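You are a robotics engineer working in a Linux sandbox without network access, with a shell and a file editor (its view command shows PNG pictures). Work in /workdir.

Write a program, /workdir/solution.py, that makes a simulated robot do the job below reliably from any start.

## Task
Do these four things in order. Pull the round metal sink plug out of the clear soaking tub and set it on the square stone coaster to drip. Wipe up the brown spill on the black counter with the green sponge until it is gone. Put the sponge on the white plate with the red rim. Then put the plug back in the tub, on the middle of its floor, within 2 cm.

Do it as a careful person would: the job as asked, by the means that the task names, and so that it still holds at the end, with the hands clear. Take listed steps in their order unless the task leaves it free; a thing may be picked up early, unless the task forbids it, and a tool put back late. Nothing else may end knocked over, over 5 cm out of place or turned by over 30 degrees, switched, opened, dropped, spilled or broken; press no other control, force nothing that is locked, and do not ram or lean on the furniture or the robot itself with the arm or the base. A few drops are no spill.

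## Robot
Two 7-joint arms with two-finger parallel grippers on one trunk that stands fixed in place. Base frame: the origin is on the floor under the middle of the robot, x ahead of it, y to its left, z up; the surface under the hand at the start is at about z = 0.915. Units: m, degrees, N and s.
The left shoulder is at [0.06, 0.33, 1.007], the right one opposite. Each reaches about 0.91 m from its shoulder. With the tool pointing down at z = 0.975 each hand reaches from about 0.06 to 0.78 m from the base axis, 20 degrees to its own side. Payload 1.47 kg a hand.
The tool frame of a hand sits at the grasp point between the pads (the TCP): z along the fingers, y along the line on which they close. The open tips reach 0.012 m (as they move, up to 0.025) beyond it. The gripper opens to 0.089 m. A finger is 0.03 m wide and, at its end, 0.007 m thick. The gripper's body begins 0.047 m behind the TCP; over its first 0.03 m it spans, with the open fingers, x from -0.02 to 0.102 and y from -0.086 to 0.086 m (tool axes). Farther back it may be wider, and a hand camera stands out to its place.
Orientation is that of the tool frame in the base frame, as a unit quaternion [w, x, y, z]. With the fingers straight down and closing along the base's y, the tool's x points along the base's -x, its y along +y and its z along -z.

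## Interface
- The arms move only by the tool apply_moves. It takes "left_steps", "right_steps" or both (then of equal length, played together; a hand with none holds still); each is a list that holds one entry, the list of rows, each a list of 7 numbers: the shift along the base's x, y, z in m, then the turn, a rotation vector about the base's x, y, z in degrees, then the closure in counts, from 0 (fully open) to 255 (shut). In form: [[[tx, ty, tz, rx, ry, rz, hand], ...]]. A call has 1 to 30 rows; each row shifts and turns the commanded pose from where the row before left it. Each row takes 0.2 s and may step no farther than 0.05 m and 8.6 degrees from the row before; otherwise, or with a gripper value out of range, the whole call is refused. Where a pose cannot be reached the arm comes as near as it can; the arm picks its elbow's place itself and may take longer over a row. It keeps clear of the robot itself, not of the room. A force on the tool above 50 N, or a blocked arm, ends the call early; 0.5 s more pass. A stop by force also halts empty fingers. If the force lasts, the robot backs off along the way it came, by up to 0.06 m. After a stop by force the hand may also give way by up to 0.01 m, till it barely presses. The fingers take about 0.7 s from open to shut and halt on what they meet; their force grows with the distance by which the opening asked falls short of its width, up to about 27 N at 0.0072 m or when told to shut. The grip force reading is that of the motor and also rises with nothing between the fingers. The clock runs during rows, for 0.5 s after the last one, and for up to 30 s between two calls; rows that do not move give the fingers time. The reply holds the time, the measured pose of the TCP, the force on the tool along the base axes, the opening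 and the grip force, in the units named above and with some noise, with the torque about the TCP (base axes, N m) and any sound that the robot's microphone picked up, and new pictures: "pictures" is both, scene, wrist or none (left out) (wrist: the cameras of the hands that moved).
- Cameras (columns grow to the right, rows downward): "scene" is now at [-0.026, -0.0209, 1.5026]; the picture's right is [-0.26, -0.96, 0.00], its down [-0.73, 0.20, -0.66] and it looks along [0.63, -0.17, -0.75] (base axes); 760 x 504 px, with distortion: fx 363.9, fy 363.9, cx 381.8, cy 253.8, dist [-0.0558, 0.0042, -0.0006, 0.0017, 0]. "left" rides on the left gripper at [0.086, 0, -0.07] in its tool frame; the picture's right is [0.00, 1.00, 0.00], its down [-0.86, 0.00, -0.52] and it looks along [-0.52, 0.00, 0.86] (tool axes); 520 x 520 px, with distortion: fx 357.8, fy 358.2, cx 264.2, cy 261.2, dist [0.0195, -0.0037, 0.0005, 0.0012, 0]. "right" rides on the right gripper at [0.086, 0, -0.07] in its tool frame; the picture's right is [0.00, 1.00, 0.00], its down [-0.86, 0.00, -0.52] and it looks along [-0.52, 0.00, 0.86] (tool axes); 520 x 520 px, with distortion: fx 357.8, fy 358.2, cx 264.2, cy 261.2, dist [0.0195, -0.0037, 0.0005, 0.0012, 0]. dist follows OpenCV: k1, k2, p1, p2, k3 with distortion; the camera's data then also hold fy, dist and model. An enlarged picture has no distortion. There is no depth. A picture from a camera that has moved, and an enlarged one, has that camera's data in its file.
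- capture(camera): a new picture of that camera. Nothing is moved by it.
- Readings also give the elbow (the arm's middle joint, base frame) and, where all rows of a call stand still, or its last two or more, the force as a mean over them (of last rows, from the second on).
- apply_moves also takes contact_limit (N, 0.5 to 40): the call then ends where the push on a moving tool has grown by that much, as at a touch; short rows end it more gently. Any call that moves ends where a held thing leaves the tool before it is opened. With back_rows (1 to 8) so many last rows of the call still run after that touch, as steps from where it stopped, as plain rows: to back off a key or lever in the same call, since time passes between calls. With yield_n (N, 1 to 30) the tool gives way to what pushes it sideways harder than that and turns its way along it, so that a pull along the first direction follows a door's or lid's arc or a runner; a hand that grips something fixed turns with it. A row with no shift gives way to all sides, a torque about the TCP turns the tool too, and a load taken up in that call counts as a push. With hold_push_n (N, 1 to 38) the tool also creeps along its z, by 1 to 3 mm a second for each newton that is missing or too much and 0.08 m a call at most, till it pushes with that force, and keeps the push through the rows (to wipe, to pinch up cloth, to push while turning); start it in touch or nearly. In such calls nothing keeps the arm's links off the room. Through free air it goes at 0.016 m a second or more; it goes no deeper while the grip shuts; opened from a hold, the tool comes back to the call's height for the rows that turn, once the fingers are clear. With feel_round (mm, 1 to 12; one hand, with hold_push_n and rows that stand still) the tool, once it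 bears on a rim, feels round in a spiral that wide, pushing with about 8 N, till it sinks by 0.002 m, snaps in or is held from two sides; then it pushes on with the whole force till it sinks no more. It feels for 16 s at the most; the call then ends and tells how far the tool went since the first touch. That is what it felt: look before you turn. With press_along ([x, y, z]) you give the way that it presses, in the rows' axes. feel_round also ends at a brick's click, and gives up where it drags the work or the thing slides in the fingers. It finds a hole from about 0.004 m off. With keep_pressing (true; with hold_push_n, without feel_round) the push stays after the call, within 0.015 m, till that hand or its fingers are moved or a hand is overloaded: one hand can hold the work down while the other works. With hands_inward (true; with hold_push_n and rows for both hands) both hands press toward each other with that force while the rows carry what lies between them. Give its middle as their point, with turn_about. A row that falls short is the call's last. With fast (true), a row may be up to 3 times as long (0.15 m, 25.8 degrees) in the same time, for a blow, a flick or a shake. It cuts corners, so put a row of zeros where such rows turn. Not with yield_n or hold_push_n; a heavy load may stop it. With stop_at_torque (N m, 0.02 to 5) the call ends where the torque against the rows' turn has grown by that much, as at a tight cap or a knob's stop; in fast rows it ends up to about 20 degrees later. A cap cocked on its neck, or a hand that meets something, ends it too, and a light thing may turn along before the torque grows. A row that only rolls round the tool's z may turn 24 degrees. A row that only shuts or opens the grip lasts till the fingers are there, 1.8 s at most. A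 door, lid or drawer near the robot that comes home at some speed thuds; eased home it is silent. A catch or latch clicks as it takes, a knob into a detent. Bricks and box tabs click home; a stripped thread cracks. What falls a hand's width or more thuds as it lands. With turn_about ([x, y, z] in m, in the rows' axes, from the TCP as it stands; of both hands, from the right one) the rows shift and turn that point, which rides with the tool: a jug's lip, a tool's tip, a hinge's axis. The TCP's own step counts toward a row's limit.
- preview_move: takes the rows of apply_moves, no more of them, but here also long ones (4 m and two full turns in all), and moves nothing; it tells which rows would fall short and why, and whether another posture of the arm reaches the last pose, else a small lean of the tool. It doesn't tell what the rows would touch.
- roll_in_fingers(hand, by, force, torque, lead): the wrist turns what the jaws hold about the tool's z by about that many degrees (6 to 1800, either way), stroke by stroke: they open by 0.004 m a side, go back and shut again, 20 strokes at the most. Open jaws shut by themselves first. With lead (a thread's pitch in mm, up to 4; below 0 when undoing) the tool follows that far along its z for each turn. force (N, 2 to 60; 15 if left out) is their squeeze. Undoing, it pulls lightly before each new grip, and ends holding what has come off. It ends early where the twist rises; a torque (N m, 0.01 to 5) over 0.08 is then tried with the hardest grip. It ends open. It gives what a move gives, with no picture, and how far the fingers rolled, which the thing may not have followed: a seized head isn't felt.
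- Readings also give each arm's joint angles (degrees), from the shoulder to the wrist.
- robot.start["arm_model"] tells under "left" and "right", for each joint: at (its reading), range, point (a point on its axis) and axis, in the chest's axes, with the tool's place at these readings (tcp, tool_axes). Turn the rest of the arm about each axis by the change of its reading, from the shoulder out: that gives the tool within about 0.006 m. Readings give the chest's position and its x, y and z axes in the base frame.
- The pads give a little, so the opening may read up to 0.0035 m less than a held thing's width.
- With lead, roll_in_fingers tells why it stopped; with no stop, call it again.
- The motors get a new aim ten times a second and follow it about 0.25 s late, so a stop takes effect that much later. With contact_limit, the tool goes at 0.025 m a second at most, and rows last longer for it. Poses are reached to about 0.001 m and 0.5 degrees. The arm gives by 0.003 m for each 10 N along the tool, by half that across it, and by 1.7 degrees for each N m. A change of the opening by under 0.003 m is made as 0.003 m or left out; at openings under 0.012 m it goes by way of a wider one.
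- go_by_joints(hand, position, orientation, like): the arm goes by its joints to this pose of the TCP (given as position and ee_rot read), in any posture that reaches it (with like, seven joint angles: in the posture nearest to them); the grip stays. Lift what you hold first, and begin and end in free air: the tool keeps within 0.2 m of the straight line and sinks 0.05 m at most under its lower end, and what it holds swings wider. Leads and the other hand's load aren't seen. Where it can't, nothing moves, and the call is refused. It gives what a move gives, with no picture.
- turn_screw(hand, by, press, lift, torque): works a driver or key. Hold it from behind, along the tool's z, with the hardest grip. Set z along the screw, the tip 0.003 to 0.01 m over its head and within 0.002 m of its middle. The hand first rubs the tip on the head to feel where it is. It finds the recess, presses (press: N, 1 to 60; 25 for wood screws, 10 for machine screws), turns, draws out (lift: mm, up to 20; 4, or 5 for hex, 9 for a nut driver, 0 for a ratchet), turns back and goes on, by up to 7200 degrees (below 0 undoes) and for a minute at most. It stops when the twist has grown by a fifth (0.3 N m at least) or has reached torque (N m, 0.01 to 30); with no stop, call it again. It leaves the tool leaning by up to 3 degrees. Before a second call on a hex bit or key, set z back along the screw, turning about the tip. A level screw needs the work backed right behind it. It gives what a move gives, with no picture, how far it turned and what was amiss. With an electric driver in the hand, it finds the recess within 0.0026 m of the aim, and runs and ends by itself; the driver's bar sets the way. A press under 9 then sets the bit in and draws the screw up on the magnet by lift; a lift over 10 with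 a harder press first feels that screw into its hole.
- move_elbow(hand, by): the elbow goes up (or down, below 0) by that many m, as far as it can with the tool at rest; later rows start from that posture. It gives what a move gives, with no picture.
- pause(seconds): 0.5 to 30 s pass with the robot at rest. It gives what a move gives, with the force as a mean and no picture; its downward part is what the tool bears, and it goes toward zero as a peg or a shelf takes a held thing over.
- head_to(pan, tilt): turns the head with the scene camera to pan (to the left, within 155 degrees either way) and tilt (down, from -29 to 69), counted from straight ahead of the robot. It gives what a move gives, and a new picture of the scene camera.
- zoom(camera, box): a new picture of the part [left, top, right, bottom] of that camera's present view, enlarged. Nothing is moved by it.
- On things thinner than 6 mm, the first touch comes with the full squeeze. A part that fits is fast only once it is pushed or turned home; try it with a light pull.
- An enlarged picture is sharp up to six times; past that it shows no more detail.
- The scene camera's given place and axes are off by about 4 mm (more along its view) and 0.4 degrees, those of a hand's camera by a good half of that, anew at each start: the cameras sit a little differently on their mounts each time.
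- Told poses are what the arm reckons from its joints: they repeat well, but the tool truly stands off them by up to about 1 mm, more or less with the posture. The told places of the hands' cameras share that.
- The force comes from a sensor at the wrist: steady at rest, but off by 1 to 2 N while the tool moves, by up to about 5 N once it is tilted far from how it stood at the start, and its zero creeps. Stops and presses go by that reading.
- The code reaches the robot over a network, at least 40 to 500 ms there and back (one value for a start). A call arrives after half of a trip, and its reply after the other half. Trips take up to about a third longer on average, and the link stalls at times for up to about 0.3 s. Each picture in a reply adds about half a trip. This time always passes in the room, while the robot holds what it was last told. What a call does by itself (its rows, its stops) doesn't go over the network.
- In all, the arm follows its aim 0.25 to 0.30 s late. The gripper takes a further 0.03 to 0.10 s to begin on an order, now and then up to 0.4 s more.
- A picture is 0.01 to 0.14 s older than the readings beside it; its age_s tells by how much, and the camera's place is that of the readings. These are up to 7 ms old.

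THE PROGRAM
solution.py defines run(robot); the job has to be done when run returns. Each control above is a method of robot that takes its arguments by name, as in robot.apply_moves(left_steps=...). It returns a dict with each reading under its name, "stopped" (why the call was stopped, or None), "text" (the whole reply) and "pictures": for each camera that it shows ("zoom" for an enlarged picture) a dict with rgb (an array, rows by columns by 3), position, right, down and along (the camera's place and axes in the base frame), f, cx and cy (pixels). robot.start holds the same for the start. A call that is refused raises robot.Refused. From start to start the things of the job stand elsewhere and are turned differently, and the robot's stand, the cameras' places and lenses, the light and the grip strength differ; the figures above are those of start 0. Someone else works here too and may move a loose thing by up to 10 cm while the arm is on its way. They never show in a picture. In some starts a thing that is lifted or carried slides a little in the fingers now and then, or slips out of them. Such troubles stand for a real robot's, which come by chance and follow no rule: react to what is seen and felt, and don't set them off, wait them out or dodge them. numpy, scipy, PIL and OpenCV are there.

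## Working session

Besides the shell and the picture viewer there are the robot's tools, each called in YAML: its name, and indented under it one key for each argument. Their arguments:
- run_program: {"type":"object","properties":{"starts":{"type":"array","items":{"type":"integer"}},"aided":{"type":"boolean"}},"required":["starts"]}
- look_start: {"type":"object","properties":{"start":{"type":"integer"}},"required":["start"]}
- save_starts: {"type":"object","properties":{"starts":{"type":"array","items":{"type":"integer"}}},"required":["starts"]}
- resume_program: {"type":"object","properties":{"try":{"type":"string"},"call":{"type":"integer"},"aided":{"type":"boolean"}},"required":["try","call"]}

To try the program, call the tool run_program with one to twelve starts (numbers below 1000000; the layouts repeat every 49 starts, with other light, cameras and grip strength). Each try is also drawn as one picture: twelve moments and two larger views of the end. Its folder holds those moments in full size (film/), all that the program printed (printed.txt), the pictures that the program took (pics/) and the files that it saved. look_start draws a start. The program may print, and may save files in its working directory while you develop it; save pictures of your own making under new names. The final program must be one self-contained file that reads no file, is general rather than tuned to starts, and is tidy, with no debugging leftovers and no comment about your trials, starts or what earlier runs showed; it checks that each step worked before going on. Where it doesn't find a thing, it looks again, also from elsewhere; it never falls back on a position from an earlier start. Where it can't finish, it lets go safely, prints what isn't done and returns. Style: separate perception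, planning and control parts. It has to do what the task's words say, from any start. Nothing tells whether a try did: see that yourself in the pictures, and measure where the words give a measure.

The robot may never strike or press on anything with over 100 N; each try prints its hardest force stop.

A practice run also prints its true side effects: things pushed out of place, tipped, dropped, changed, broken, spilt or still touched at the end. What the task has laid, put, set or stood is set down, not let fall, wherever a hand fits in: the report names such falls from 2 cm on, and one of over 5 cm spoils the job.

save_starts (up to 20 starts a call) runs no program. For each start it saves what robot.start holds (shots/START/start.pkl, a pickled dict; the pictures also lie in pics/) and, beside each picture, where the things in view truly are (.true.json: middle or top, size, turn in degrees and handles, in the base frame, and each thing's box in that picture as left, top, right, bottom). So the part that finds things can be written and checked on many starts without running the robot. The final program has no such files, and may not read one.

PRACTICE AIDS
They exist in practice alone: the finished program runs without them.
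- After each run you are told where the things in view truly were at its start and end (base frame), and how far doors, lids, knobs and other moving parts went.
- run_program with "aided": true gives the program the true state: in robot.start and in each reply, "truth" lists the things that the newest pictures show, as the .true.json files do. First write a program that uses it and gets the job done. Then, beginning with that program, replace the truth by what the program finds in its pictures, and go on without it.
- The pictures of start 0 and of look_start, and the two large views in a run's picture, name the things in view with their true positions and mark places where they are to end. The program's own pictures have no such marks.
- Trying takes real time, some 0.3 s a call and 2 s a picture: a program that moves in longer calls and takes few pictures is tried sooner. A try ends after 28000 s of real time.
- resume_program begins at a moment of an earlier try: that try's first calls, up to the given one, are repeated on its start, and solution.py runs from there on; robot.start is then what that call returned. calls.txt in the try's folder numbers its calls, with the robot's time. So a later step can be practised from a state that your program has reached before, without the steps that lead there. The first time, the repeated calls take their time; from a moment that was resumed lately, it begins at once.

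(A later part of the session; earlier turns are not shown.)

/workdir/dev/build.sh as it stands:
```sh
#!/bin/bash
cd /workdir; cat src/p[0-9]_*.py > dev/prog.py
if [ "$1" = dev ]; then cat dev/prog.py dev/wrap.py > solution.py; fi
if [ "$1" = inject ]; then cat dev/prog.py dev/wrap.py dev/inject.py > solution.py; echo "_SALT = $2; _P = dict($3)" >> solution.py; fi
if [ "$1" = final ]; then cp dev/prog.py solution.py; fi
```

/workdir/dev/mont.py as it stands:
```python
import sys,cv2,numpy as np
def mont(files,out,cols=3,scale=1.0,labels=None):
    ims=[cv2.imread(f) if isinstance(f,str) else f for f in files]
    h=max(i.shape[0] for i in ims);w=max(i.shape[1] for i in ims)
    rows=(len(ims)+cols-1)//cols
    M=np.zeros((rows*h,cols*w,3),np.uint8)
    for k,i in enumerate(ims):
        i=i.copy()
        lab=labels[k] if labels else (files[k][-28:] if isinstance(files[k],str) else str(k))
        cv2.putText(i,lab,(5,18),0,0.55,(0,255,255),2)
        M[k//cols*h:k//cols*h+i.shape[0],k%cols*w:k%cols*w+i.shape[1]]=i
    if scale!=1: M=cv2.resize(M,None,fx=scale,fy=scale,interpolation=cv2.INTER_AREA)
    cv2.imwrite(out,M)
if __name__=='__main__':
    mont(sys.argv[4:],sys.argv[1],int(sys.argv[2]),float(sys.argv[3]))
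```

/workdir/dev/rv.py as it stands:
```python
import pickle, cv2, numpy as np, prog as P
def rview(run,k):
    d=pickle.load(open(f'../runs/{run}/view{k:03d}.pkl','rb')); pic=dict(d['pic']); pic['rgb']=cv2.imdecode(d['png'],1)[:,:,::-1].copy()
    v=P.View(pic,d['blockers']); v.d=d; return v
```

run_program:
  starts: [57,82]
  aided: true

```text
start 57: the program ran to its end; ended at 272 s after 115 calls; force stops 0; side effects: none; picture: runs/030_start57/film.png
truly, at the start (base frame, m): plug middle [0.648, 0.07, 0.932], turned -90.0 degrees; travertine coaster middle [0.272, 0.144, 0.919], turned 155.0 degrees; green sponge middle [0.68, 0.28, 0.93]; side plate middle [0.333, -0.11, 0.925], turned -146.0 degrees; soak tub top [0.648, 0.07, 0.919], turned -90.0 degrees; pecan in its shell middle [0.545, -0.463, 0.931], turned -82.0 degrees; pecan in its shell middle [0.545, -0.495, 0.931], turned -94.0 degrees; pecan in its shell middle [0.545, -0.431, 0.931], turned -92.0 degrees; pecan in its shell middle [0.545, -0.527, 0.931], turned -94.0 degrees; pecan in its shell middle [0.545, -0.399, 0.931], turned -96.0 degrees; pecan in its shell middle [0.545, -0.559, 0.931], turned -82.0 degrees; pecan in its shell middle [0.545, -0.367, 0.931], turned -83.0 degrees; pecan in its shell middle [0.545, -0.335, 0.931], turned -90.0 degrees; wooden fruit tray middle [0.6, -0.45, 0.932], turned -90.0 degrees; orange half middle [0.635, -0.443, 0.939], turned -90.0 degrees; orange half middle [0.635, -0.531, 0.939], turned -90.0 degrees
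truly, at the end (base frame, m): plug middle [0.274, 0.139, 0.937], turned -66.0 degrees; travertine coaster middle [0.272, 0.144, 0.919], turned 155.0 degrees; green sponge middle [0.68, 0.28, 0.93]; side plate middle [0.333, -0.11, 0.925], turned -146.0 degrees
truly, parts that move: citrus press lever turns from 0 (shut) to 92 (open) degrees: 0 at the start, 0 to 0 on the way, 0 at the end; pecan cracker lever turns from 0 (shut) to 92 (open) degrees: 0 at the start, 0 to 0 on the way, 0 at the end
took (0, 0.031) 0 z 0.9913 turn -30 tub [0.645 0.074]
took (0.016, 0.029) 0 z 0.9913 turn -1 tub [0.645 0.074]
took (-0.016, 0.029) 0 z 0.9932 turn 20 tub [0.644 0.072]
took (-0.016, -0.029) 0 z 0.9940 turn -30 tub [0.65  0.073]
took (0.016, -0.029) 0 z 0.9938 turn 19 tub [0.643 0.068]

start 82: the program ran to its end; ended at 323 s after 114 calls; force stops 0; side effects: none; picture: runs/030_start82/film.png
truly, at the start (base frame, m): plug middle [0.731, 0.07, 0.932], turned -90.0 degrees; travertine coaster middle [0.465, 0.055, 0.919], turned -64.0 degrees; green sponge middle [0.88, 0.28, 0.93]; side plate middle [0.521, -0.204, 0.925], turned -57.0 degrees; soak tub top [0.731, 0.07, 0.919], turned -90.0 degrees
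truly, at the end (base frame, m): plug middle [0.465, 0.055, 0.937], turned 63.0 degrees; travertine coaster middle [0.465, 0.055, 0.919], turned -64.0 degrees; green sponge middle [0.88, 0.28, 0.93]; side plate middle [0.521, -0.204, 0.925], turned -57.0 degrees; soak tub top [0.734, 0.07, 0.919], turned -91.0 degrees
took (0, 0.031) 0 z 0.9955 turn -70 tub [0.731 0.073]
took (0.016, 0.029) 0 z 0.9970 turn -70 tub [0.733 0.074]
took (-0.016, 0.029) 0 z 0.9934 turn 20 tub [0.731 0.072]
took (-0.016, -0.029) 0 z 0.9952 turn 20 tub [0.729 0.07 ]
took (0.016, -0.029) 0 z 0.9978 turn -30 tub [0.735 0.077]
```

```bash
cd /workdir; dev/build.sh dev
```

```text
(no output)
```

run_program:
  starts: [983,985,988,992,996,1001,1006,1010,1013,1019,981,994]
  aided: true

```text
start 983: the program ran to its end; ended at 231 s after 87 calls; force stops 0; side effects: none; picture: runs/031_start983/film.png
truly, at the start (base frame, m): plug middle [0.652, 0.02, 0.932], turned -90.0 degrees; travertine coaster middle [0.273, 0.199, 0.919], turned 29.0 degrees; green sponge middle [0.73, 0.23, 0.93]; side plate middle [0.466, -0.224, 0.925], turned 88.0 degrees; soak tub top [0.652, 0.02, 0.919], turned -90.0 degrees
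truly, at the end (base frame, m): plug middle [0.652, 0.021, 0.932], turned -90.0 degrees; travertine coaster middle [0.273, 0.199, 0.919], turned 29.0 degrees; green sponge middle [0.467, -0.225, 0.936]; side plate middle [0.466, -0.224, 0.925], turned 88.0 degrees
truly, parts that move: citrus press lever turns from 0 (shut) to 92 (open) degrees: 0 at the start, 0 to 0 on the way, 0 at the end

start 985: the program ran to its end; ended at 242 s after 91 calls; force stops 0; side effects: none; picture: runs/031_start985/film.png
truly, at the start (base frame, m): plug middle [0.55, -0.041, 0.932], turned -90.0 degrees; travertine coaster middle [0.341, 0.001, 0.919], turned 151.0 degrees; green sponge middle [0.73, 0.23, 0.93]; side plate middle [0.362, -0.358, 0.925], turned -146.0 degrees; soak tub top [0.55, -0.041, 0.919], turned -90.0 degrees; soaking tub middle [0.55, -0.041, 0.945], turned -90.0 degrees; nut dish middle [0.59, -0.271, 0.938], turned -90.0 degrees; pecan in its shell middle [0.595, -0.385, 0.931], turned -90.0 degrees; pecan in its shell middle [0.595, -0.417, 0.931], turned -83.0 degrees; pecan in its shell middle [0.595, -0.449, 0.931], turned -96.0 degrees
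truly, at the end (base frame, m): plug middle [0.548, -0.044, 0.932], turned -90.0 degrees; travertine coaster middle [0.341, 0.001, 0.919], turned 151.0 degrees; green sponge middle [0.362, -0.357, 0.936]; side plate middle [0.362, -0.358, 0.925], turned -146.0 degrees; soak tub top [0.55, -0.041, 0.919], turned -90.0 degrees
truly, parts that move: citrus press lever turns from 0 (shut) to 92 (open) degrees: 0 at the start, 0 to 0 on the way, 0 at the end

start 988: the program ran to its end; ended at 235 s after 93 calls; force stops 0; side effects: none; picture: runs/031_start988/film.png
truly, at the start (base frame, m): plug middle [0.648, 0.07, 0.932], turned -90.0 degrees; travertine coaster middle [0.272, 0.144, 0.919], turned 155.0 degrees; green sponge middle [0.68, 0.28, 0.93]; side plate middle [0.333, -0.11, 0.925], turned -146.0 degrees; soak tub top [0.648, 0.07, 0.919], turned -90.0 degrees; pecan in its shell middle [0.545, -0.335, 0.931], turned -90.0 degrees; soaking tub middle [0.648, 0.07, 0.945], turned -90.0 degrees; nut dish middle [0.688, -0.16, 0.938], turned -90.0 degrees; pecan in its shell middle [0.545, -0.367, 0.931], turned -83.0 degrees
truly, at the end (base frame, m): plug middle [0.649, 0.069, 0.932], turned -93.0 degrees; travertine coaster middle [0.272, 0.144, 0.919], turned 155.0 degrees; green sponge middle [0.333, -0.109, 0.936]; side plate middle [0.333, -0.11, 0.925], turned -146.0 degrees
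truly, parts that move: citrus press lever turns from 0 (shut) to 92 (open) degrees: 0 at the start, 0 to 0 on the way, 0 at the end; pecan cracker lever turns from 0 (shut) to 92 (open) degrees: 0 at the start, 0 to 0 on the way, 0 at the end

start 992: the program ran to its end; ended at 244 s after 86 calls; force stops 0; side effects: none; picture: runs/031_start992/film.png
truly, at the start (base frame, m): plug middle [0.509, 0.02, 0.932], turned -90.0 degrees; travertine coaster middle [0.324, 0.105, 0.919], turned -167.0 degrees; green sponge middle [0.73, 0.23, 0.93]; side plate middle [0.305, -0.222, 0.925], turned -17.0 degrees; soak tub top [0.509, 0.02, 0.919], turned -90.0 degrees; soaking tub middle [0.509, 0.02, 0.945], turned -90.0 degrees; nut dish middle [0.549, -0.21, 0.938], turned -90.0 degrees
truly, at the end (base frame, m): plug middle [0.507, 0.019, 0.932], turned -90.0 degrees; travertine coaster middle [0.324, 0.105, 0.919], turned -167.0 degrees; green sponge middle [0.303, -0.22, 0.936]; side plate middle [0.305, -0.222, 0.925], turned -17.0 degrees; soak tub top [0.509, 0.02, 0.919], turned -90.0 degrees
truly, parts that move: citrus press lever turns from 0 (shut) to 92 (open) degrees: 0 at the start, 0 to 0 on the way, 0 at the end

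start 996: the program ran to its end; ended at 237 s after 99 calls; force stops 0; side effects: none; picture: runs/031_start996/film.png
truly, at the start (base frame, m): plug middle [0.653, 0.02, 0.932], turned -90.0 degrees; travertine coaster middle [0.269, 0.121, 0.919], turned 111.0 degrees; green sponge middle [0.73, 0.23, 0.93]; side plate middle [0.333, -0.126, 0.925], turned 110.0 degrees; soak tub top [0.653, 0.02, 0.919], turned -90.0 degrees; soaking tub middle [0.653, 0.02, 0.945], turned -90.0 degrees; nut dish middle [0.693, -0.21, 0.938], turned -90.0 degrees; pecan in its shell middle [0.595, -0.385, 0.931], turned -90.0 degrees
truly, at the end (base frame, m): plug middle [0.653, 0.022, 0.932], turned -48.0 degrees; travertine coaster middle [0.269, 0.121, 0.919], turned 111.0 degrees; green sponge middle [0.334, -0.125, 0.936]; side plate middle [0.333, -0.126, 0.925], turned 110.0 degrees; soak tub top [0.653, 0.02, 0.919], turned -90.0 degrees
truly, parts that move: citrus press lever turns from 0 (shut) to 92 (open) degrees: 0 at the start, 0 to 0 on the way, 0 at the end; pecan cracker lever turns from 0 (shut) to 92 (open) degrees: 0 at the start, 0 to 0 on the way, 0 at the end
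Trying again: the fingers met something above the plug.

start 1001: the program ran to its end; ended at 232 s after 92 calls; force stops 0; side effects: none; picture: runs/031_start1001/film.png
truly, at the start (base frame, m): plug middle [0.61, 0.07, 0.932], turned -90.0 degrees; travertine coaster middle [0.475, 0.097, 0.919], turned -119.0 degrees; green sponge middle [0.73, 0.28, 0.93]; side plate middle [0.388, -0.173, 0.925], turned 169.0 degrees; soak tub top [0.61, 0.07, 0.919], turned -90.0 degrees; soaking tub middle [0.61, 0.07, 0.945], turned -90.0 degrees; nut dish middle [0.65, -0.16, 0.938], turned -90.0 degrees; pecan in its shell middle [0.595, -0.335, 0.931], turned -90.0 degrees; pecan in its shell middle [0.595, -0.367, 0.931], turned -83.0 degrees
truly, at the end (base frame, m): plug middle [0.612, 0.07, 0.932], turned -93.0 degrees; travertine coaster middle [0.475, 0.097, 0.919], turned -119.0 degrees; green sponge middle [0.39, -0.173, 0.936]; side plate middle [0.388, -0.173, 0.925], turned 169.0 degrees; soak tub top [0.61, 0.07, 0.919], turned -90.0 degrees
truly, parts that move: citrus press lever turns from 0 (shut) to 92 (open) degrees: 0 at the start, 0 to 0 on the way, 0 at the end

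start 1006: the program ran to its end; ended at 254 s after 105 calls; force stops 0; side effects: none; picture: runs/031_start1006/film.png
truly, at the start (base frame, m): plug middle [0.556, 0.02, 0.932], turned -90.0 degrees; travertine coaster middle [0.319, 0.125, 0.919], turned -47.0 degrees; green sponge middle [0.78, 0.23, 0.93]; side plate middle [0.361, -0.333, 0.925], turned 86.0 degrees; soak tub top [0.556, 0.02, 0.919], turned -90.0 degrees; soaking tub middle [0.556, 0.02, 0.945], turned -90.0 degrees; nut dish middle [0.596, -0.21, 0.938], turned -90.0 degrees
truly, at the end (base frame, m): plug middle [0.554, 0.019, 0.932], turned -92.0 degrees; travertine coaster middle [0.319, 0.125, 0.919], turned -47.0 degrees; green sponge middle [0.363, -0.33, 0.936]; side plate middle [0.361, -0.333, 0.925], turned 86.0 degrees; soak tub top [0.556, 0.02, 0.919], turned -90.0 degrees
truly, parts that move: citrus press lever turns from 0 (shut) to 92 (open) degrees: 0 at the start, 0 to 0 on the way, 0 at the end

start 1010: the program ran to its end; ended at 219 s after 91 calls; force stops 0; side effects: none; picture: runs/031_start1010/film.png
truly, at the start (base frame, m): plug middle [0.603, 0.02, 0.932], turned -90.0 degrees; travertine coaster middle [0.466, 0.077, 0.919], turned 158.0 degrees; green sponge middle [0.73, 0.23, 0.93]; side plate middle [0.329, -0.25, 0.925], turned 147.0 degrees; soak tub top [0.603, 0.02, 0.919], turned -90.0 degrees; soaking tub middle [0.603, 0.02, 0.945], turned -90.0 degrees; nut dish middle [0.643, -0.21, 0.938], turned -90.0 degrees
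truly, at the end (base frame, m): plug middle [0.603, 0.018, 0.932], turned -90.0 degrees; travertine coaster middle [0.466, 0.077, 0.919], turned 158.0 degrees; green sponge middle [0.326, -0.251, 0.936]; side plate middle [0.329, -0.25, 0.925], turned 147.0 degrees
truly, parts that move: citrus press lever turns from 0 (shut) to 92 (open) degrees: 0 at the start, 0 to 0 on the way, 0 at the end

start 1013: the program ran to its end; ended at 233 s after 94 calls; force stops 0; side effects: none; picture: runs/031_start1013/film.png
truly, at the start (base frame, m): plug middle [0.731, 0.07, 0.932], turned -90.0 degrees; travertine coaster middle [0.465, 0.055, 0.919], turned -64.0 degrees; green sponge middle [0.88, 0.28, 0.93]; side plate middle [0.521, -0.204, 0.925], turned -57.0 degrees; soak tub top [0.731, 0.07, 0.919], turned -90.0 degrees
truly, at the end (base frame, m): plug middle [0.73, 0.065, 0.932], turned -94.0 degrees; travertine coaster middle [0.465, 0.055, 0.919], turned -64.0 degrees; green sponge middle [0.52, -0.208, 0.936]; side plate middle [0.521, -0.204, 0.925], turned -57.0 degrees; soak tub top [0.731, 0.07, 0.919], turned -90.0 degrees

start 1019: the program ran to its end; ended at 220 s after 92 calls; force stops 0; side effects: none; picture: runs/031_start1019/film.png
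truly, at the start (base frame, m): plug middle [0.405, 0.02, 0.932], turned -90.0 degrees; travertine coaster middle [0.22, 0.072, 0.919], turned -126.0 degrees; green sponge middle [0.68, 0.23, 0.93]; side plate middle [0.266, -0.207, 0.925], turned 172.0 degrees; soak tub top [0.405, 0.02, 0.919], turned -90.0 degrees; nut dish middle [0.445, -0.21, 0.938], turned -90.0 degrees; soaking tub middle [0.405, 0.02, 0.945], turned -90.0 degrees; pecan in its shell middle [0.545, -0.385, 0.931], turned -90.0 degrees; pecan in its shell middle [0.545, -0.417, 0.931], turned -83.0 degrees
truly, at the end (base frame, m): plug middle [0.406, 0.02, 0.932], turned -90.0 degrees; travertine coaster middle [0.221, 0.072, 0.919], turned -126.0 degrees; green sponge middle [0.266, -0.209, 0.936]; side plate middle [0.266, -0.207, 0.925], turned 172.0 degrees; soak tub top [0.405, 0.02, 0.919], turned -90.0 degrees
truly, parts that move: citrus press lever turns from 0 (shut) to 92 (open) degrees: 0 at the start, 0 to 0 on the way, 0 at the end

start 981: the program ran to its end; ended at 245 s after 92 calls; force stops 0; side effects: none; picture: runs/031_start981/film.png
truly, at the start (base frame, m): plug middle [0.633, 0.02, 0.932], turned -90.0 degrees; travertine coaster middle [0.343, 0.053, 0.919], turned -67.0 degrees; green sponge middle [0.68, 0.23, 0.93]; side plate middle [0.421, -0.178, 0.925], turned 49.0 degrees; soak tub top [0.633, 0.02, 0.919], turned -90.0 degrees; soaking tub middle [0.633, 0.02, 0.945], turned -90.0 degrees; pecan in its shell middle [0.545, -0.385, 0.931], turned -90.0 degrees; nut dish middle [0.673, -0.21, 0.938], turned -90.0 degrees; pecan in its shell middle [0.545, -0.417, 0.931], turned -83.0 degrees
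truly, at the end (base frame, m): plug middle [0.633, 0.019, 0.932], turned -100.0 degrees; travertine coaster middle [0.343, 0.053, 0.919], turned -67.0 degrees; green sponge middle [0.422, -0.177, 0.936]; side plate middle [0.421, -0.178, 0.925], turned 49.0 degrees; soak tub top [0.633, 0.02, 0.919], turned -90.0 degrees
truly, parts that move: citrus press lever turns from 0 (shut) to 92 (open) degrees: 0 at the start, 0 to 0 on the way, 0 at the end; pecan cracker lever turns from 0 (shut) to 92 (open) degrees: 0 at the start, 0 to 0 on the way, 0 at the end
Trying again: the plug is not in the fingers.

start 994: the program ran to its end; ended at 247 s after 107 calls; force stops 0; side effects: none; picture: runs/031_start994/film.png
truly, at the start (base frame, m): plug middle [0.537, 0.02, 0.932], turned -90.0 degrees; travertine coaster middle [0.34, 0.081, 0.919], turned 6.0 degrees; green sponge middle [0.78, 0.23, 0.93]; side plate middle [0.375, -0.207, 0.925], turned 10.0 degrees; soak tub top [0.537, 0.02, 0.919], turned -90.0 degrees; soaking tub middle [0.537, 0.02, 0.945], turned -90.0 degrees; nut dish middle [0.577, -0.21, 0.938], turned -90.0 degrees
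truly, at the end (base frame, m): plug middle [0.533, 0.016, 0.932], turned -90.0 degrees; travertine coaster middle [0.34, 0.081, 0.919], turned 6.0 degrees; green sponge middle [0.371, -0.207, 0.936]; side plate middle [0.375, -0.207, 0.925], turned 10.0 degrees; soak tub top [0.537, 0.02, 0.919], turned -90.0 degrees
truly, parts that move: citrus press lever turns from 0 (shut) to 92 (open) degrees: 0 at the start, 0 to 0 on the way, 0 at the end
```

```bash
cd /workdir; grep -h "MESS" runs/031_*/log.txt | awk '{print}' | cut -c1-100 | head -60; echo; grep -n -B6 -A12 "Trying" runs/031_start981/log.txt runs/031_start996/log.txt | cut -c22-190; cd dev; sed -n 1,20p t_after.py
```

```text
   MESS v13 round 0 predicted 1.0000 puddles 1611 dirt 1.000 cells 3743
   MESS v15 round 1 predicted 0.0484 puddles 0 dirt 0.144 cells 2179
   MESS v17 round 2 predicted 0.0053 puddles 0 dirt 0.012 cells 148
   MESS v19 round 3 predicted 0.0012 puddles 0 dirt 0.001 cells 0
   MESS v16 round 0 predicted 1.0000 puddles 1715 dirt 1.000 cells 3811
   MESS v18 round 1 predicted 0.0417 puddles 0 dirt 0.142 cells 2458
   MESS v20 round 2 predicted 0.0054 puddles 0 dirt 0.013 cells 388
   MESS v22 round 3 predicted 0.0011 puddles 0 dirt 0.001 cells 0
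   MESS v13 round 0 predicted 1.0000 puddles 1677 dirt 1.000 cells 3688
   MESS v15 round 1 predicted 0.1456 puddles 0 dirt 0.146 cells 2501
   MESS v17 round 2 predicted 0.0165 puddles 0 dirt 0.016 cells 215
   MESS v19 round 3 predicted 0.0099 puddles 0 dirt 0.010 cells 0
   MESS v15 round 0 predicted 1.0000 puddles 1796 dirt 1.000 cells 3824
   MESS v17 round 1 predicted 0.0482 puddles 0 dirt 0.115 cells 2262
   MESS v19 round 2 predicted 0.0041 puddles 0 dirt 0.009 cells 0
   MESS v13 round 0 predicted 1.0000 puddles 1711 dirt 1.000 cells 3723
   MESS v15 round 1 predicted 0.0482 puddles 0 dirt 0.117 cells 2353
   MESS v17 round 2 predicted 0.0049 puddles 0 dirt 0.011 cells 211
   MESS v19 round 3 predicted 0.0013 puddles 0 dirt 0.001 cells 0
   MESS v15 round 0 predicted 1.0000 puddles 1681 dirt 1.000 cells 3682
   MESS v17 round 1 predicted 0.0482 puddles 0 dirt 0.100 cells 2380
   MESS v19 round 2 predicted 0.0039 puddles 0 dirt 0.010 cells 0
   MESS v13 round 0 predicted 1.0000 puddles 1666 dirt 1.000 cells 3790
   MESS v15 round 1 predicted 0.0449 puddles 0 dirt 0.100 cells 2236
   MESS v17 round 2 predicted 0.0035 puddles 0 dirt 0.007 cells 0
   MESS v13 round 0 predicted 1.0000 puddles 1714 dirt 1.000 cells 3769
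   MESS v15 round 1 predicted 0.0483 puddles 0 dirt 0.138 cells 2436
   MESS v17 round 2 predicted 0.0050 puddles 0 dirt 0.010 cells 114
   MESS v19 round 3 predicted 0.0012 puddles 0 dirt 0.001 cells 0
   MESS v13 round 0 predicted 1.0000 puddles 1697 dirt 1.000 cells 3798
   MESS v15 round 1 predicted 0.0561 puddles 9 dirt 1.000 cells 2239
   MESS v17 round 2 predicted 0.0330 puddles 0 dirt 0.047 cells 1573
   MESS v19 round 3 predicted 0.0187 puddles 0 dirt 0.019 cells 2
   MESS v14 round 0 predicted 1.0000 puddles 1733 dirt 1.000 cells 3844
   MESS v16 round 1 predicted 0.0475 puddles 0 dirt 0.130 cells 2512
   MESS v18 round 2 predicted 0.0034 puddles 0 dirt 0.009 cells 0
   MESS v17 round 0 predicted 1.0000 puddles 1650 dirt 1.000 cells 3712
   MESS v19 round 1 predicted 0.0417 puddles 0 dirt 0.142 cells 2492
   MESS v21 round 2 predicted 0.0056 puddles 0 dirt 0.010 cells 73
   MESS v23 round 3 predicted 0.0012 puddles 0 dirt 0.001 cells 0
   MESS v16 round 0 predicted 1.0000 puddles 1713 dirt 1.000 cells 3580
   MESS v18 round 1 predicted 0.0411 puddles 0 dirt 0.169 cells 2549
   MESS v20 round 2 predicted 0.0070 puddles 0 dirt 0.036 cells 425
   MESS v22 round 3 predicted 0.0077 puddles 0 dirt 0.008 cells 0

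.txt-13-  #8 t26 l n2  p[0.6302, 0.021, 1.0029] F[0.1, 0.3, 0.0] w0.0401 ff0.1 q4 56 q7 4 el[0.27, 0.24, 1.2] 
.txt-14-   FIND v5 plug near [0.63, 0.022] foot 0.919 -> [0.63, 0.022] yaw 0 score 0.69 err [-3, 2] 
.txt-15-  #10 t28 l n1  p[0.6306, 0.0222, 1.0025] F[-0.4, 0.5, 0.4] w0.0401 ff0.1 q4 56 q7 4 el[0.27, 0.24, 1.2] 
.txt-16-  #11 t33 l n17 {'contact_limit': 4.0} p[0.6304, 0.0221, 0.9526] F[-0.1, 0.7, 0.4] w0.0401 ff0.1 q4 66 q7 5 el[0.27, 0.24, 1.2] 
.txt-17-  #12 t34 l n2  p[0.6303, 0.022, 0.9528] F[-0.1, 0.1, 0.5] w0.0204 ff25.5 q4 66 q7 5 el[0.27, 0.24, 1.2] 
.txt-18-  #13 t36 l n5  p[0.6301, 0.022, 0.9932] F[-0.1, 0.3, 0.3] w0.0000 ff20.7 q4 58 q7 4 el[0.27, 0.24, 1.2] STOP stopped in row 5 (left hand): the held thing left t
.txt:19:Trying again: the plug is not in the fingers.
.txt-20-  #14 t38 l n2  p[0.6298, 0.0222, 1.0623] F[-0.1, 0.1, 0.4] w0.0401 ff0.1 q4 46 q7 4 el[0.27, 0.24, 1.2] 
.txt-21-   FIND v6 tub near [0.629, 0.019] foot 0.915 -> [0.63, 0.02] yaw 88 score 0.87 err [-3, 0] 
.txt-22-   FIND v6 plug near [0.631, 0.023] foot 0.919 -> [0.632, 0.023] yaw 0 score 0.76 err [-2, 2] 
.txt-23-  #16 t43 l n2  p[0.6317, 0.0231, 1.0034] F[0.2, 0.1, 0.8] w0.0401 ff0.2 q4 56 q7 4 el[0.27, 0.24, 1.2] 
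.txt-24-   FIND v7 plug near [0.632, 0.023] foot 0.919 -> [0.631, 0.023] yaw 0 score 0.78 err [-3, 2] 
.txt-25-  #18 t45 l n1  p[0.6314, 0.0231, 1.0019] F[-0.1, 0.3, 0.4] w0.0401 ff0.1 q4 56 q7 4 el[0.27, 0.24, 1.2] 
.txt-26-  #19 t49 l n17 {'contact_limit': 4.0} p[0.6314, 0.0226, 0.9532] F[-0.3, 0.1, 0.4] w0.0401 ff0.1 q4 66 q7 5 el[0.27, 0.24, 1.2] 
.txt-27-  #20 t51 l n2  p[0.6314, 0.0226, 0.9534] F[0.0, 0.1, 0.6] w0.0199 ff26.2 q4 66 q7 4 el[0.27, 0.24, 1.2] 
.txt-28-  #21 t53 l n5  p[0.6308, 0.0229, 0.9922] F[0.4, 0.1, -0.2] w0.0199 ff25.7 q4 59 q7 4 el[0.27, 0.24, 1.2] 
.txt-29-   FIND v8 coaster near [0.342, 0.047] foot 0.915 -> [0.338, 0.055] yaw 22 score 0.89 err [-5, 2] 
.txt-30-   FIND v8 plate near [0.42, -0.183] foot 0.915 -> [0.417, -0.175] yaw 0 score 0.81 err [-4, 3] 
.txt-31-  #24 t62 l n3  p[0.631, 0.0233, 1.0336] F[0.3, 0.2, -0.4] w0.0199 ff25.7 q4 47 q7 4 el[0.27, 0.23, 1.19] 

.txt-11-   FIND v4 tub near [0.66, 0.02] foot 0.915 -> [0.655, 0.022] yaw 90 score 0.86 err [2, 2] 
.txt-12-   FIND v4 plug near [0.658, 0.024] foot 0.919 -> [0.655, 0.024] yaw 0 score 0.71 err [2, 4] 
.txt-13-  #8 t23 l n2  p[0.6551, 0.0233, 1.0036] F[-0.5, -0.3, 0.3] w0.0400 ff0.1 q4 45 q7 3 el[0.28, 0.23, 1.18] 
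.txt-14-   FIND v5 plug near [0.655, 0.024] foot 0.919 -> [0.655, 0.023] yaw 0 score 0.70 err [2, 3] 
.txt-15-  #10 t24 l n1  p[0.655, 0.0239, 1.0019] F[-0.4, 0.0, 0.0] w0.0400 ff0.1 q4 46 q7 3 el[0.28, 0.23, 1.18] 
.txt-16-  #11 t27 l n17 {'contact_limit': 4.0} p[0.6552, 0.0242, 0.9693] F[-0.3, 0.0, 0.0] w0.0400 ff0.3 q4 53 q7 3 el[0.28, 0.23, 1.18] touch
.txt:17:Trying again: the fingers met something above the plug.
.txt-18-  #12 t29 l n3  p[0.6539, 0.0226, 1.0627] F[0.0, 0.1, 0.1] w0.0400 ff0.1 q4 43 q7 3 el[0.27, 0.23, 1.19] 
.txt-19-   truth plug [0.653, 0.02, 0.932] -> [0.657, -0.011, 0.932] tilt 0
.txt-20-   FIND v6 tub near [0.655, 0.022] foot 0.915 -> [0.653, 0.022] yaw 90 score 0.89 err [0, 2] 
.txt-21-   FIND v6 plug near [0.653, 0.023] foot 0.919 -> [0.66, -0.008] yaw 0 score 0.79 err [3, 3] 
.txt-22-  #14 t33 l n7  p[0.6569, -0.0053, 1.063] F[-0.3, 0.0, -0.2] w0.0400 ff0.0 q4 44 q7 -26 el[0.27, 0.23, 1.19] 
.txt-23-   FIND v7 tub near [0.653, 0.022] foot 0.915 -> [0.657, 0.026] yaw 90 score 0.85 err [4, 6] 
.txt-24-   FIND v7 plug near [0.664, -0.004] foot 0.919 -> [0.661, -0.008] yaw 0 score 0.77 err [4, 3] 
.txt-25-  #16 t37 l n2  p[0.6577, -0.0063, 1.0039] F[-0.3, -0.1, 0.1] w0.0400 ff0.0 q4 47 q7 -36 el[0.28, 0.22, 1.17] 
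.txt-26-   FIND v8 plug near [0.661, -0.008] foot 0.919 -> [0.66, -0.007] yaw 0 score 0.73 err [3, 4] 
.txt-27-  #18 t38 l n1  p[0.6589, -0.0067, 1.0031] F[-0.3, -0.2, -0.2] w0.0400 ff0.0 q4 44 q7 -36 el[0.29, 0.22, 1.17] 
.txt-28-  #19 t42 l n17 {'contact_limit': 4.0} p[0.6607, -0.0056, 0.954] F[-0.4, -0.2, 0.0] w0.0400 ff0.0 q4 48 q7 -35 el[0.29, 0.22, 1.16] 
.txt-29-  #20 t43 l n2  p[0.6607, -0.0069, 0.9543] F[-0.5, -0.4, 0.4] w0.0209 ff27.5 q4 48 q7 -35 el[0.29, 0.22, 1.16] 
from rv import *
from mont import mont
import glob,os,sys,re,pickle
ims=[];labs=[]
for d in sorted(glob.glob('../runs/'+sys.argv[1])):
    run=os.path.basename(d)
    if not os.path.exists(d+'/after.png'): continue
    k=max(int(f[-7:-4]) for f in glob.glob(d+'/view*.pkl')); v=rview(run,k)
    c=v.position+np.array(v.camera['along'])*(v.position[2]-0.915)/-v.camera['along'][2]
    ch=P.Chart.around(c[:2],0.13,0.0015); rgb,seen=v.flatten(ch,0.915)
    t=P.tint(cv2.GaussianBlur(rgb,(0,0),3),seen); x=(t[...,0]-t[...,2])*seen
    im=np.hstack([np.clip(rgb[::-1,::-1,::-1]*1.6,0,255).astype(np.uint8),cv2.applyColorMap(np.clip(x*127+60,0,255).astype(np.uint8),cv2.COLORMAP_JET)[::-1,::-1]])
    ims.append(im.copy()); labs.append(run)
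mont(ims,'m1.png',4,1.15,labs)
```

```bash
cd /workdir/dev; python3 t_after.py '031_*'
```

```text
(no output)
```

View /workdir/dev/m1.png

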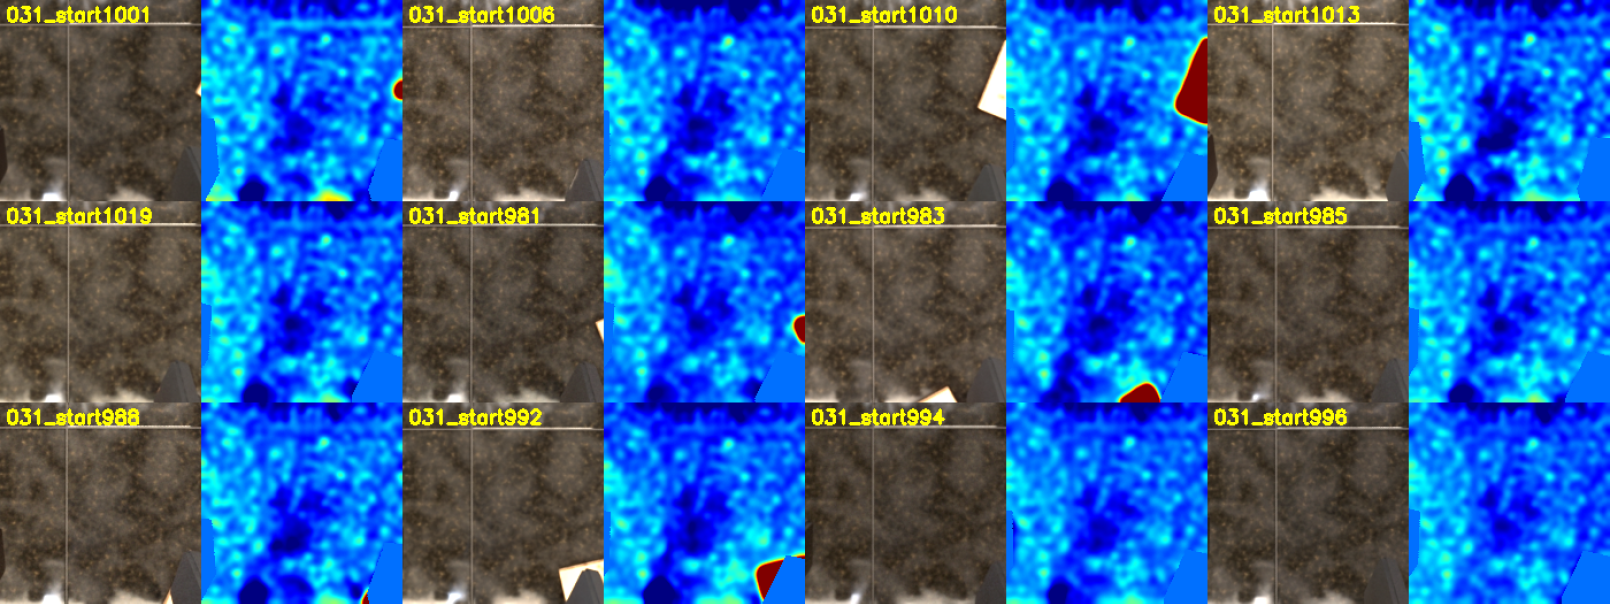

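```bash
cd /workdir; dev/build.sh final; python3 dev/lint.py; cp solution.py dev/final_v2.py; grep -n -i "truth\|open(\|pickle\|start [0-9]\|debug\|TODO\|imwrite" solution.py; cat src/p1_perc.py | head -330
```

```text
undefined {}
unused ['run']
odd attrs []
long [] 1475 lines
# ======================================================================================
# Perception
# ======================================================================================

class Chart:
    """A raster over the counter: rows run along x, columns along y."""

    def __init__(self, low, high, cell):
        self.low, self.cell = np.array(low, float), cell
        axes = [np.arange(a, b + cell / 2, cell) for a, b in zip(low, high)]
        self.xy = np.stack(np.meshgrid(*axes, indexing="ij"), axis=-1)
        self.shape = self.xy.shape[:2]

    @classmethod
    def around(cls, centre, half, cell):
        half = np.ceil(half / cell) * cell
        return cls(np.asarray(centre) - half, np.asarray(centre) + half, cell)

    def index(self, xy):
        cells = np.round((np.asarray(xy) - self.low) / self.cell).astype(int)
        cells = np.clip(cells, 0, np.array(self.shape) - 1)
        return cells[..., 0], cells[..., 1]

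    def marked(self, points):
        mask = np.zeros(self.shape, bool)
        mask[self.index(points)] = True
        return mask

    def gap_to(self, mask):
        """Distance from each cell to the nearest cell of the mask."""
        if not mask.any():
            return np.full(self.shape, np.inf)
        return ndimage.distance_transform_edt(~mask) * self.cell


class View:
    """One picture, from `offset` beside its told place; `blockers` are convex point sets that hide things."""

    def __init__(self, picture, blockers=(), offset=0.0):
        self.picture, self.blockers = picture, blockers
        self.position = np.asarray(picture["position"], float) + offset
        self.camera = {**picture, "position": self.position}
        self.rgb = np.asarray(picture["rgb"], np.float32)
        self.clear = np.ones(self.rgb.shape[:2], np.float32)
        for points in blockers:
            pixels = project(self.camera, points, distort=False)
            pixels = np.clip(pixels[np.isfinite(pixels).all(axis=1)], -2e4, 2e4)
            if len(pixels) > 2:
                cv2.fillConvexPoly(self.clear, cv2.convexHull(pixels.astype(np.int32)), 0.0)

    def flatten(self, chart, z):
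        """The picture as it falls on the level plane at z, and which cells it shows."""
        points = np.dstack([chart.xy, np.full(chart.shape, z)])
        pixels = np.nan_to_num(project(self.camera, points), nan=-9.0).astype(np.float32)
        middle = points[chart.shape[0] // 2, chart.shape[1] // 2]
        pixels_per_cell = chart.cell * self.camera["f"] / np.linalg.norm(middle - self.position)
        rgb = cv2.GaussianBlur(self.rgb, (0, 0), max(0.5, 0.35 * pixels_per_cell))
        flat = cv2.remap(rgb, pixels, None, cv2.INTER_LINEAR, borderMode=cv2.BORDER_REPLICATE)
        return flat, cv2.remap(self.clear, pixels, None, cv2.INTER_LINEAR) > 0.99

    def shows(self, thing):
        chart = Chart.around(thing.xy, MODELS[thing.name].radius, 0.005)
        return self.flatten(chart, thing.foot)[1][thing.gap(chart.xy) < 0].mean() > 0.8


def project(camera, points, distort=True):
    """Pixels of base-frame points; NaN for those behind the camera."""
    offset = np.asarray(points, float) - np.asarray(camera["position"])
    depth = offset @ np.asarray(camera["along"])
    depth = np.where(depth > 0.005, depth, np.nan)
    x = offset @ np.asarray(camera["right"]) / depth
    y = offset @ np.asarray(camera["down"]) / depth
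    if distort and camera.get("dist") is not None:
        k1, k2, p1, p2, k3 = camera["dist"]
        r2 = x * x + y * y
        gain = np.where(r2 < 3.0, 1 + k1 * r2 + k2 * r2 ** 2 + k3 * r2 ** 3, np.nan)
        x, y = (x * gain + 2 * p1 * x * y + p2 * (r2 + 2 * x * x),
                y * gain + 2 * p2 * x * y + p1 * (r2 + 2 * y * y))
    return np.stack([camera["f"] * x + camera["cx"],
                     camera.get("fy", camera["f"]) * y + camera["cy"]], axis=-1)


# ---- Colours: each gives 0..1 for how well a cell fits ----

def white_balance(view):
    """Gains (1 or more, so that white stays white) that take out a camera's cast, judged by the counter's stone."""
    rgb, seen = view.flatten(Chart((0.25, -0.35), (0.80, 0.45), 0.005), COUNTER_Z)
    level = rgb.max(axis=-1)
    stone = seen & (level < 100) & (np.ptp(rgb, axis=-1) < 0.55 * level)
    if stone.sum() < 500:
        return np.ones(3)
    cast = np.log(np.median(rgb[stone], axis=0) / COUNTER_BLACK)
    cast = np.clip(cast - cast.mean(), -0.15, 0.15)
    return np.exp(0.85 * (cast.max() - cast))


def warmth(rgb):
    """Saturation toward red, and hue from red (0) to yellow (1)."""
    r, g, b = np.moveaxis(rgb, -1, 0)
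    return (r - b) / (r + 1), (g - b) / np.maximum(r - b, 1)


def green(rgb):
    r, g, b = np.moveaxis(rgb, -1, 0)
    return ramp((g - np.maximum(r, b)) / (g + 1), 0.05, 0.14) * ramp(g, 28, 45)


def red(rgb):
    saturation, hue = warmth(rgb)
    return ramp(saturation, 0.15, 0.30) * ramp(hue, 0.36, 0.24) * ramp(rgb[..., 0], 55, 80)


def white(rgb):
    return ramp(rgb.min(axis=-1), 90, 130) * ramp(warmth(rgb)[0], 0.42, 0.33)


def tan(rgb):
    saturation, hue = warmth(rgb)
    washed_out = 0.15 * ramp(rgb[..., 0], 195, 235)
    return (ramp(saturation + washed_out, 0.19, 0.27) * ramp(saturation, 0.60, 0.50) * ramp(saturation, 0.04, 0.10)
            * ramp(hue, 0.28, 0.38) * ramp(rgb[..., 0], 100, 140))


def brown(rgb):
    saturation, hue = warmth(rgb)
    return (ramp(saturation, 0.12, 0.24) * ramp(hue, 0.25, 0.35) * ramp(hue, 0.95, 0.80)
            * ramp(rgb[..., 0] - rgb[..., 2], 25, 45))


def blue(rgb):
    r, g, b = np.moveaxis(rgb, -1, 0)
    return ramp((b - r) / (b + 15), 0.02, 0.25) * ramp(b - g, -2, 6)


def coloured(rgb):
    return np.maximum(green(rgb), ramp(warmth(rgb)[0], 0.25, 0.40) * ramp(rgb[..., 0], 70, 100))


def unlike_steel(rgb):
    return np.maximum(coloured(rgb), ramp(rgb.max(axis=-1), 95, 70) * ramp(rgb[..., 2] - rgb[..., 0], 8, 0))


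def unlike_water(rgb):
    return np.maximum(coloured(rgb), ramp(rgb[..., 0], 150, 190) * ramp(rgb[..., 2] - rgb[..., 0], 15, 0))


def tint(rgb, sample):
    """Colour apart from the counter's black and the lamps' glare, as they are in the sampled cells.

    A length of 1 is the most that the bare counter shows.
    """
    colours = rgb[sample] if sample.any() else rgb.reshape(-1, 3)
    level = colours.max(axis=-1)
    black = np.median(colours[level <= np.percentile(level, 40)], axis=0)
    shiny = (level > 100) & (level < CLIPPED) & (np.ptp(colours, axis=-1) < 0.3 * level)
    glare = np.maximum(np.median(colours[shiny], axis=0) - black, 1.0) if shiny.mean() > 0.01 else np.ones(3)
    glare /= np.linalg.norm(glare)
    uncut = black + ((rgb - black) / glare).max(axis=-1, keepdims=True) * glare
    rgb = np.where(rgb > CLIPPED, uncut, rgb)
    shine = ((rgb - black) @ glare)[..., None]
    return (rgb - black - shine * glare) / (7.5 + 0.0375 * np.abs(shine))


def wet(rgb, valid):
    """The valid cells that are brown, even if glare makes them pale."""
    r, _, b = np.moveaxis(tint(rgb, valid), -1, 0)
    return valid & (r - b > 0.8) & ((brown(rgb) > 0.5) | (rgb.min(axis=-1) > 100))


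def edge_field(rgb):
    """Edge direction as a doubled angle, so that dark-on-light and light-on-dark count alike."""
    level = cv2.GaussianBlur(np.log(rgb + 25), (0, 0), 0.8)
    dx, dy = np.gradient(level, axis=(0, 1))
    xx, yy, xy = (dx * dx).sum(-1), (dy * dy).sum(-1), (dx * dy).sum(-1)
    strength = xx + yy + 0.05 ** 2
    return (xx - yy) / strength, 2 * xy / strength


# ---- Shapes, as signed distances (negative inside) ----

def disc(radius):
    return lambda p: np.linalg.norm(p, axis=-1) - radius


def box(size, corner=0.0):
    def signed(p):
        q = np.abs(p) - (np.asarray(size) / 2 - corner)
        return np.linalg.norm(np.maximum(q, 0), axis=-1) + np.minimum(q.max(axis=-1), 0) - corner
    return signed


Edge = namedtuple("Edge", "weight shape height")
Tint = namedtuple("Tint", "weight shape heights colour inner outer")  # colour within a band of the shape
Model = namedtuple("Model", "outline height radius symmetry least features")
Least = namedtuple("Least", "expected elsewhere")  # the score that counts as a sighting

MODELS = {
    "plug": Model(disc(PLUG_RADIUS), PLUG_HEIGHT, 0.04, 0, Least(0.41, 0.47), [
        Edge(0.35, disc(PLUG_RADIUS), 0.003),
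        Edge(0.30, disc(0.0273), 0.0055),
        Edge(0.35, disc(KNOB_RADIUS), 0.019),
        Tint(-0.35, disc(0.027), (0.0055,), unlike_steel, -0.014, -0.002)]),
    "tub": Model(box(TUB_SIZE, 0.01), TUB_HEIGHT, 0.10, 180, Least(0.42, 0.47), [
        Edge(0.20, box((0.138, 0.108), 0.016), 0.059),
        Edge(0.30, box((0.134, 0.104), 0.004), 0.023),
        Edge(0.30, box((0.136, 0.106), 0.004), 0.0),
        Tint(0.25, box((0.134, 0.104)), (0.023,), blue, -0.02, -0.002),
        Tint(-0.25, box((0.134, 0.104)), (0.0, 0.023), blue, 0.003, 0.012),
        Tint(-0.30, box((0.134, 0.104)), (0.023,), unlike_water, -0.06, -0.002)]),
    "coaster": Model(box(COASTER_SIZE), COASTER_HEIGHT, 0.09, 90, Least(0.50, 0.67), [
        Edge(0.50, box(COASTER_SIZE), COASTER_HEIGHT),
        Tint(0.50, box(COASTER_SIZE), (COASTER_HEIGHT,), tan, -0.012, -0.002),
        Tint(-0.50, box(COASTER_SIZE), (0.0, COASTER_HEIGHT), tan, 0.003, 0.013)]),
    "sponge": Model(box(SPONGE_SIZE, 0.005), SPONGE_HEIGHT, 0.08, 180, Least(0.45, 0.51), [
        Tint(0.50, box(SPONGE_SIZE, 0.005), (0.006, 0.028), green, -0.05, 0.0),
        Tint(0.50, box(SPONGE_SIZE, 0.005), (0.006, 0.028), green, -0.007, 0.0),
        Tint(-1.0, box(SPONGE_SIZE, 0.005), (0.006, 0.028), green, 0.002, 0.011)]),
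    "plate": Model(disc(PLATE_RADIUS), PLATE_HEIGHT, 0.11, 0, Least(0.45, 0.50), [
        Edge(0.30, disc(PLATE_RADIUS), 0.019),
        Tint(0.40, disc(0.085), (0.017,), red, -0.003, 0.003),
        Tint(0.30, disc(0.070), (0.012,), white, -0.008, 0.003),
        Tint(-0.40, disc(0.070), (0.012,), red, -0.008, 0.003)]),
}


@dataclass
class Thing:
    name: str
    xy: np.ndarray
    yaw: float          # of the long side
    foot: float         # z of what it stands on
    score: float = 0.0
    doubt: float = 0.0  # how far from here it may be while it is lost

    def gap(self, points):
        """Distance of points from its outline, negative inside."""
        return MODELS[self.name].outline(turned(np.asarray(points) - self.xy, -self.yaw))


def feature_layers(view, chart, feature, foot):
    """What a view holds for one feature: its evidence layers, and where they are valid."""
    if isinstance(feature, Edge):
        rgb, seen = view.flatten(chart, foot + feature.height)
        seen = ndimage.binary_erosion(seen, iterations=2)
        return [layer * seen for layer in edge_field(rgb)], seen
    flats = [view.flatten(chart, foot + height) for height in feature.heights]
    seen = np.all([seen for _, seen in flats], axis=0)
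    return [np.min([feature.colour(rgb) for rgb, _ in flats], axis=0) * seen], seen


def feature_kernels(feature, radius, yaw, cell):
    """The kernels to go with a feature's layers, and the feature's own weighting of cells."""
    signed = feature.shape(turned(Chart.around((0, 0), radius, cell).xy, -yaw))
    if isinstance(feature, Tint):
        cover = ramp(signed - feature.inner, -cell / 2, cell / 2) * ramp(feature.outer - signed, -cell / 2, cell / 2)
        cover /= cover.sum()
        return [cover], cover
    cover = ramp(np.abs(signed), cell, 0)
    cover /= cover.sum()
    dx, dy = np.gradient(signed)
    normal = 2 * np.arctan2(dy, dx)
    return [cover * np.cos(normal), cover * np.sin(normal)], cover


def correlate(layer, kernel):
    return cv2.filter2D(layer.astype(np.float32), -1, kernel.astype(np.float32), borderType=cv2.BORDER_CONSTANT)


def best_match(view, name, foot, low, high, cell, yaws):
    model = MODELS[name]
    chart = Chart(np.asarray(low) - model.radius, np.asarray(high) + model.radius, cell)
    outside = ((chart.xy < low) | (chart.xy > high)).any(axis=-1)
    evidence = [feature_layers(view, chart, feature, foot) for feature in model.features]
    best = None
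    for yaw in yaws:
        score = np.zeros(chart.shape)
        for feature, (layers, seen) in zip(model.features, evidence):
            kernels, cover = feature_kernels(feature, model.radius, yaw, cell)
            fit = sum(correlate(layer, kernel) for layer, kernel in zip(layers, kernels))
            score += feature.weight * fit / np.maximum(correlate(seen, cover), 0.55)
        score[outside] = -1
        peak = np.unravel_index(score.argmax(), chart.shape)
        if best is None or score[peak] > best.score:
            best = Thing(name, chart.xy[peak], yaw, foot, float(score[peak]))
    return best


def match(view, name, foot, low, high):
    """The best fit within a rectangle, first rough and then fine."""
    symmetry = MODELS[name].symmetry
    cell = 0.0015 if name == "plug" else 0.003
    rough = best_match(view, name, foot, low, high, cell, np.arange(0, max(symmetry, 1), 7.5))
    yaws = rough.yaw + np.arange(-6, 6.1, 1.5) if symmetry else [0.0]
    fine = best_match(view, name, foot, rough.xy - 0.008, rough.xy + 0.008, cell / 2, yaws)
    return replace(fine, score=max(fine.score, rough.score))


def find(view, name, near=None, within=0.13, foot=COUNTER_Z):
    """The thing as the view shows it, near a place or anywhere on the counter, or None."""
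    least = MODELS[name].least
    if near is None:
        windows = [(WORK_LOW, WORK_HIGH, least.elsewhere)]
    else:
        windows = [(near - within, near + within, least.elsewhere), (near - 0.012, near + 0.012, least.expected)]
    for low, high, enough in windows:
        thing = match(view, name, foot, low, high)
        if thing.score >= enough:
            return thing
    return None


def find_moved(view, last):
    """The thing at a new place, if the view fits that clearly better than its last place; else None."""
    if not view.shows(last):
        return None
    yaws = last.yaw + np.array([-5.0, 0.0, 5.0])
    stayed = best_match(view, last.name, last.foot, last.xy - 0.009, last.xy + 0.009, 0.0015, yaws)
    thing = find(view, last.name, last.xy, foot=last.foot)
    return thing if thing and thing.score > stayed.score + 0.1 else None


def depth_error(view, thing):
    """How much farther along its view than told the camera must be for the thing to look its size."""
    def fit(depth):
        trial = View(view.picture, view.blockers, depth * np.asarray(view.picture["along"]))
        return best_match(trial, thing.name, thing.foot, thing.xy - 0.008, thing.xy + 0.008, 0.0012, [thing.yaw]).score

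    return max(np.linspace(-0.018, 0.018, 13), key=fit)
```

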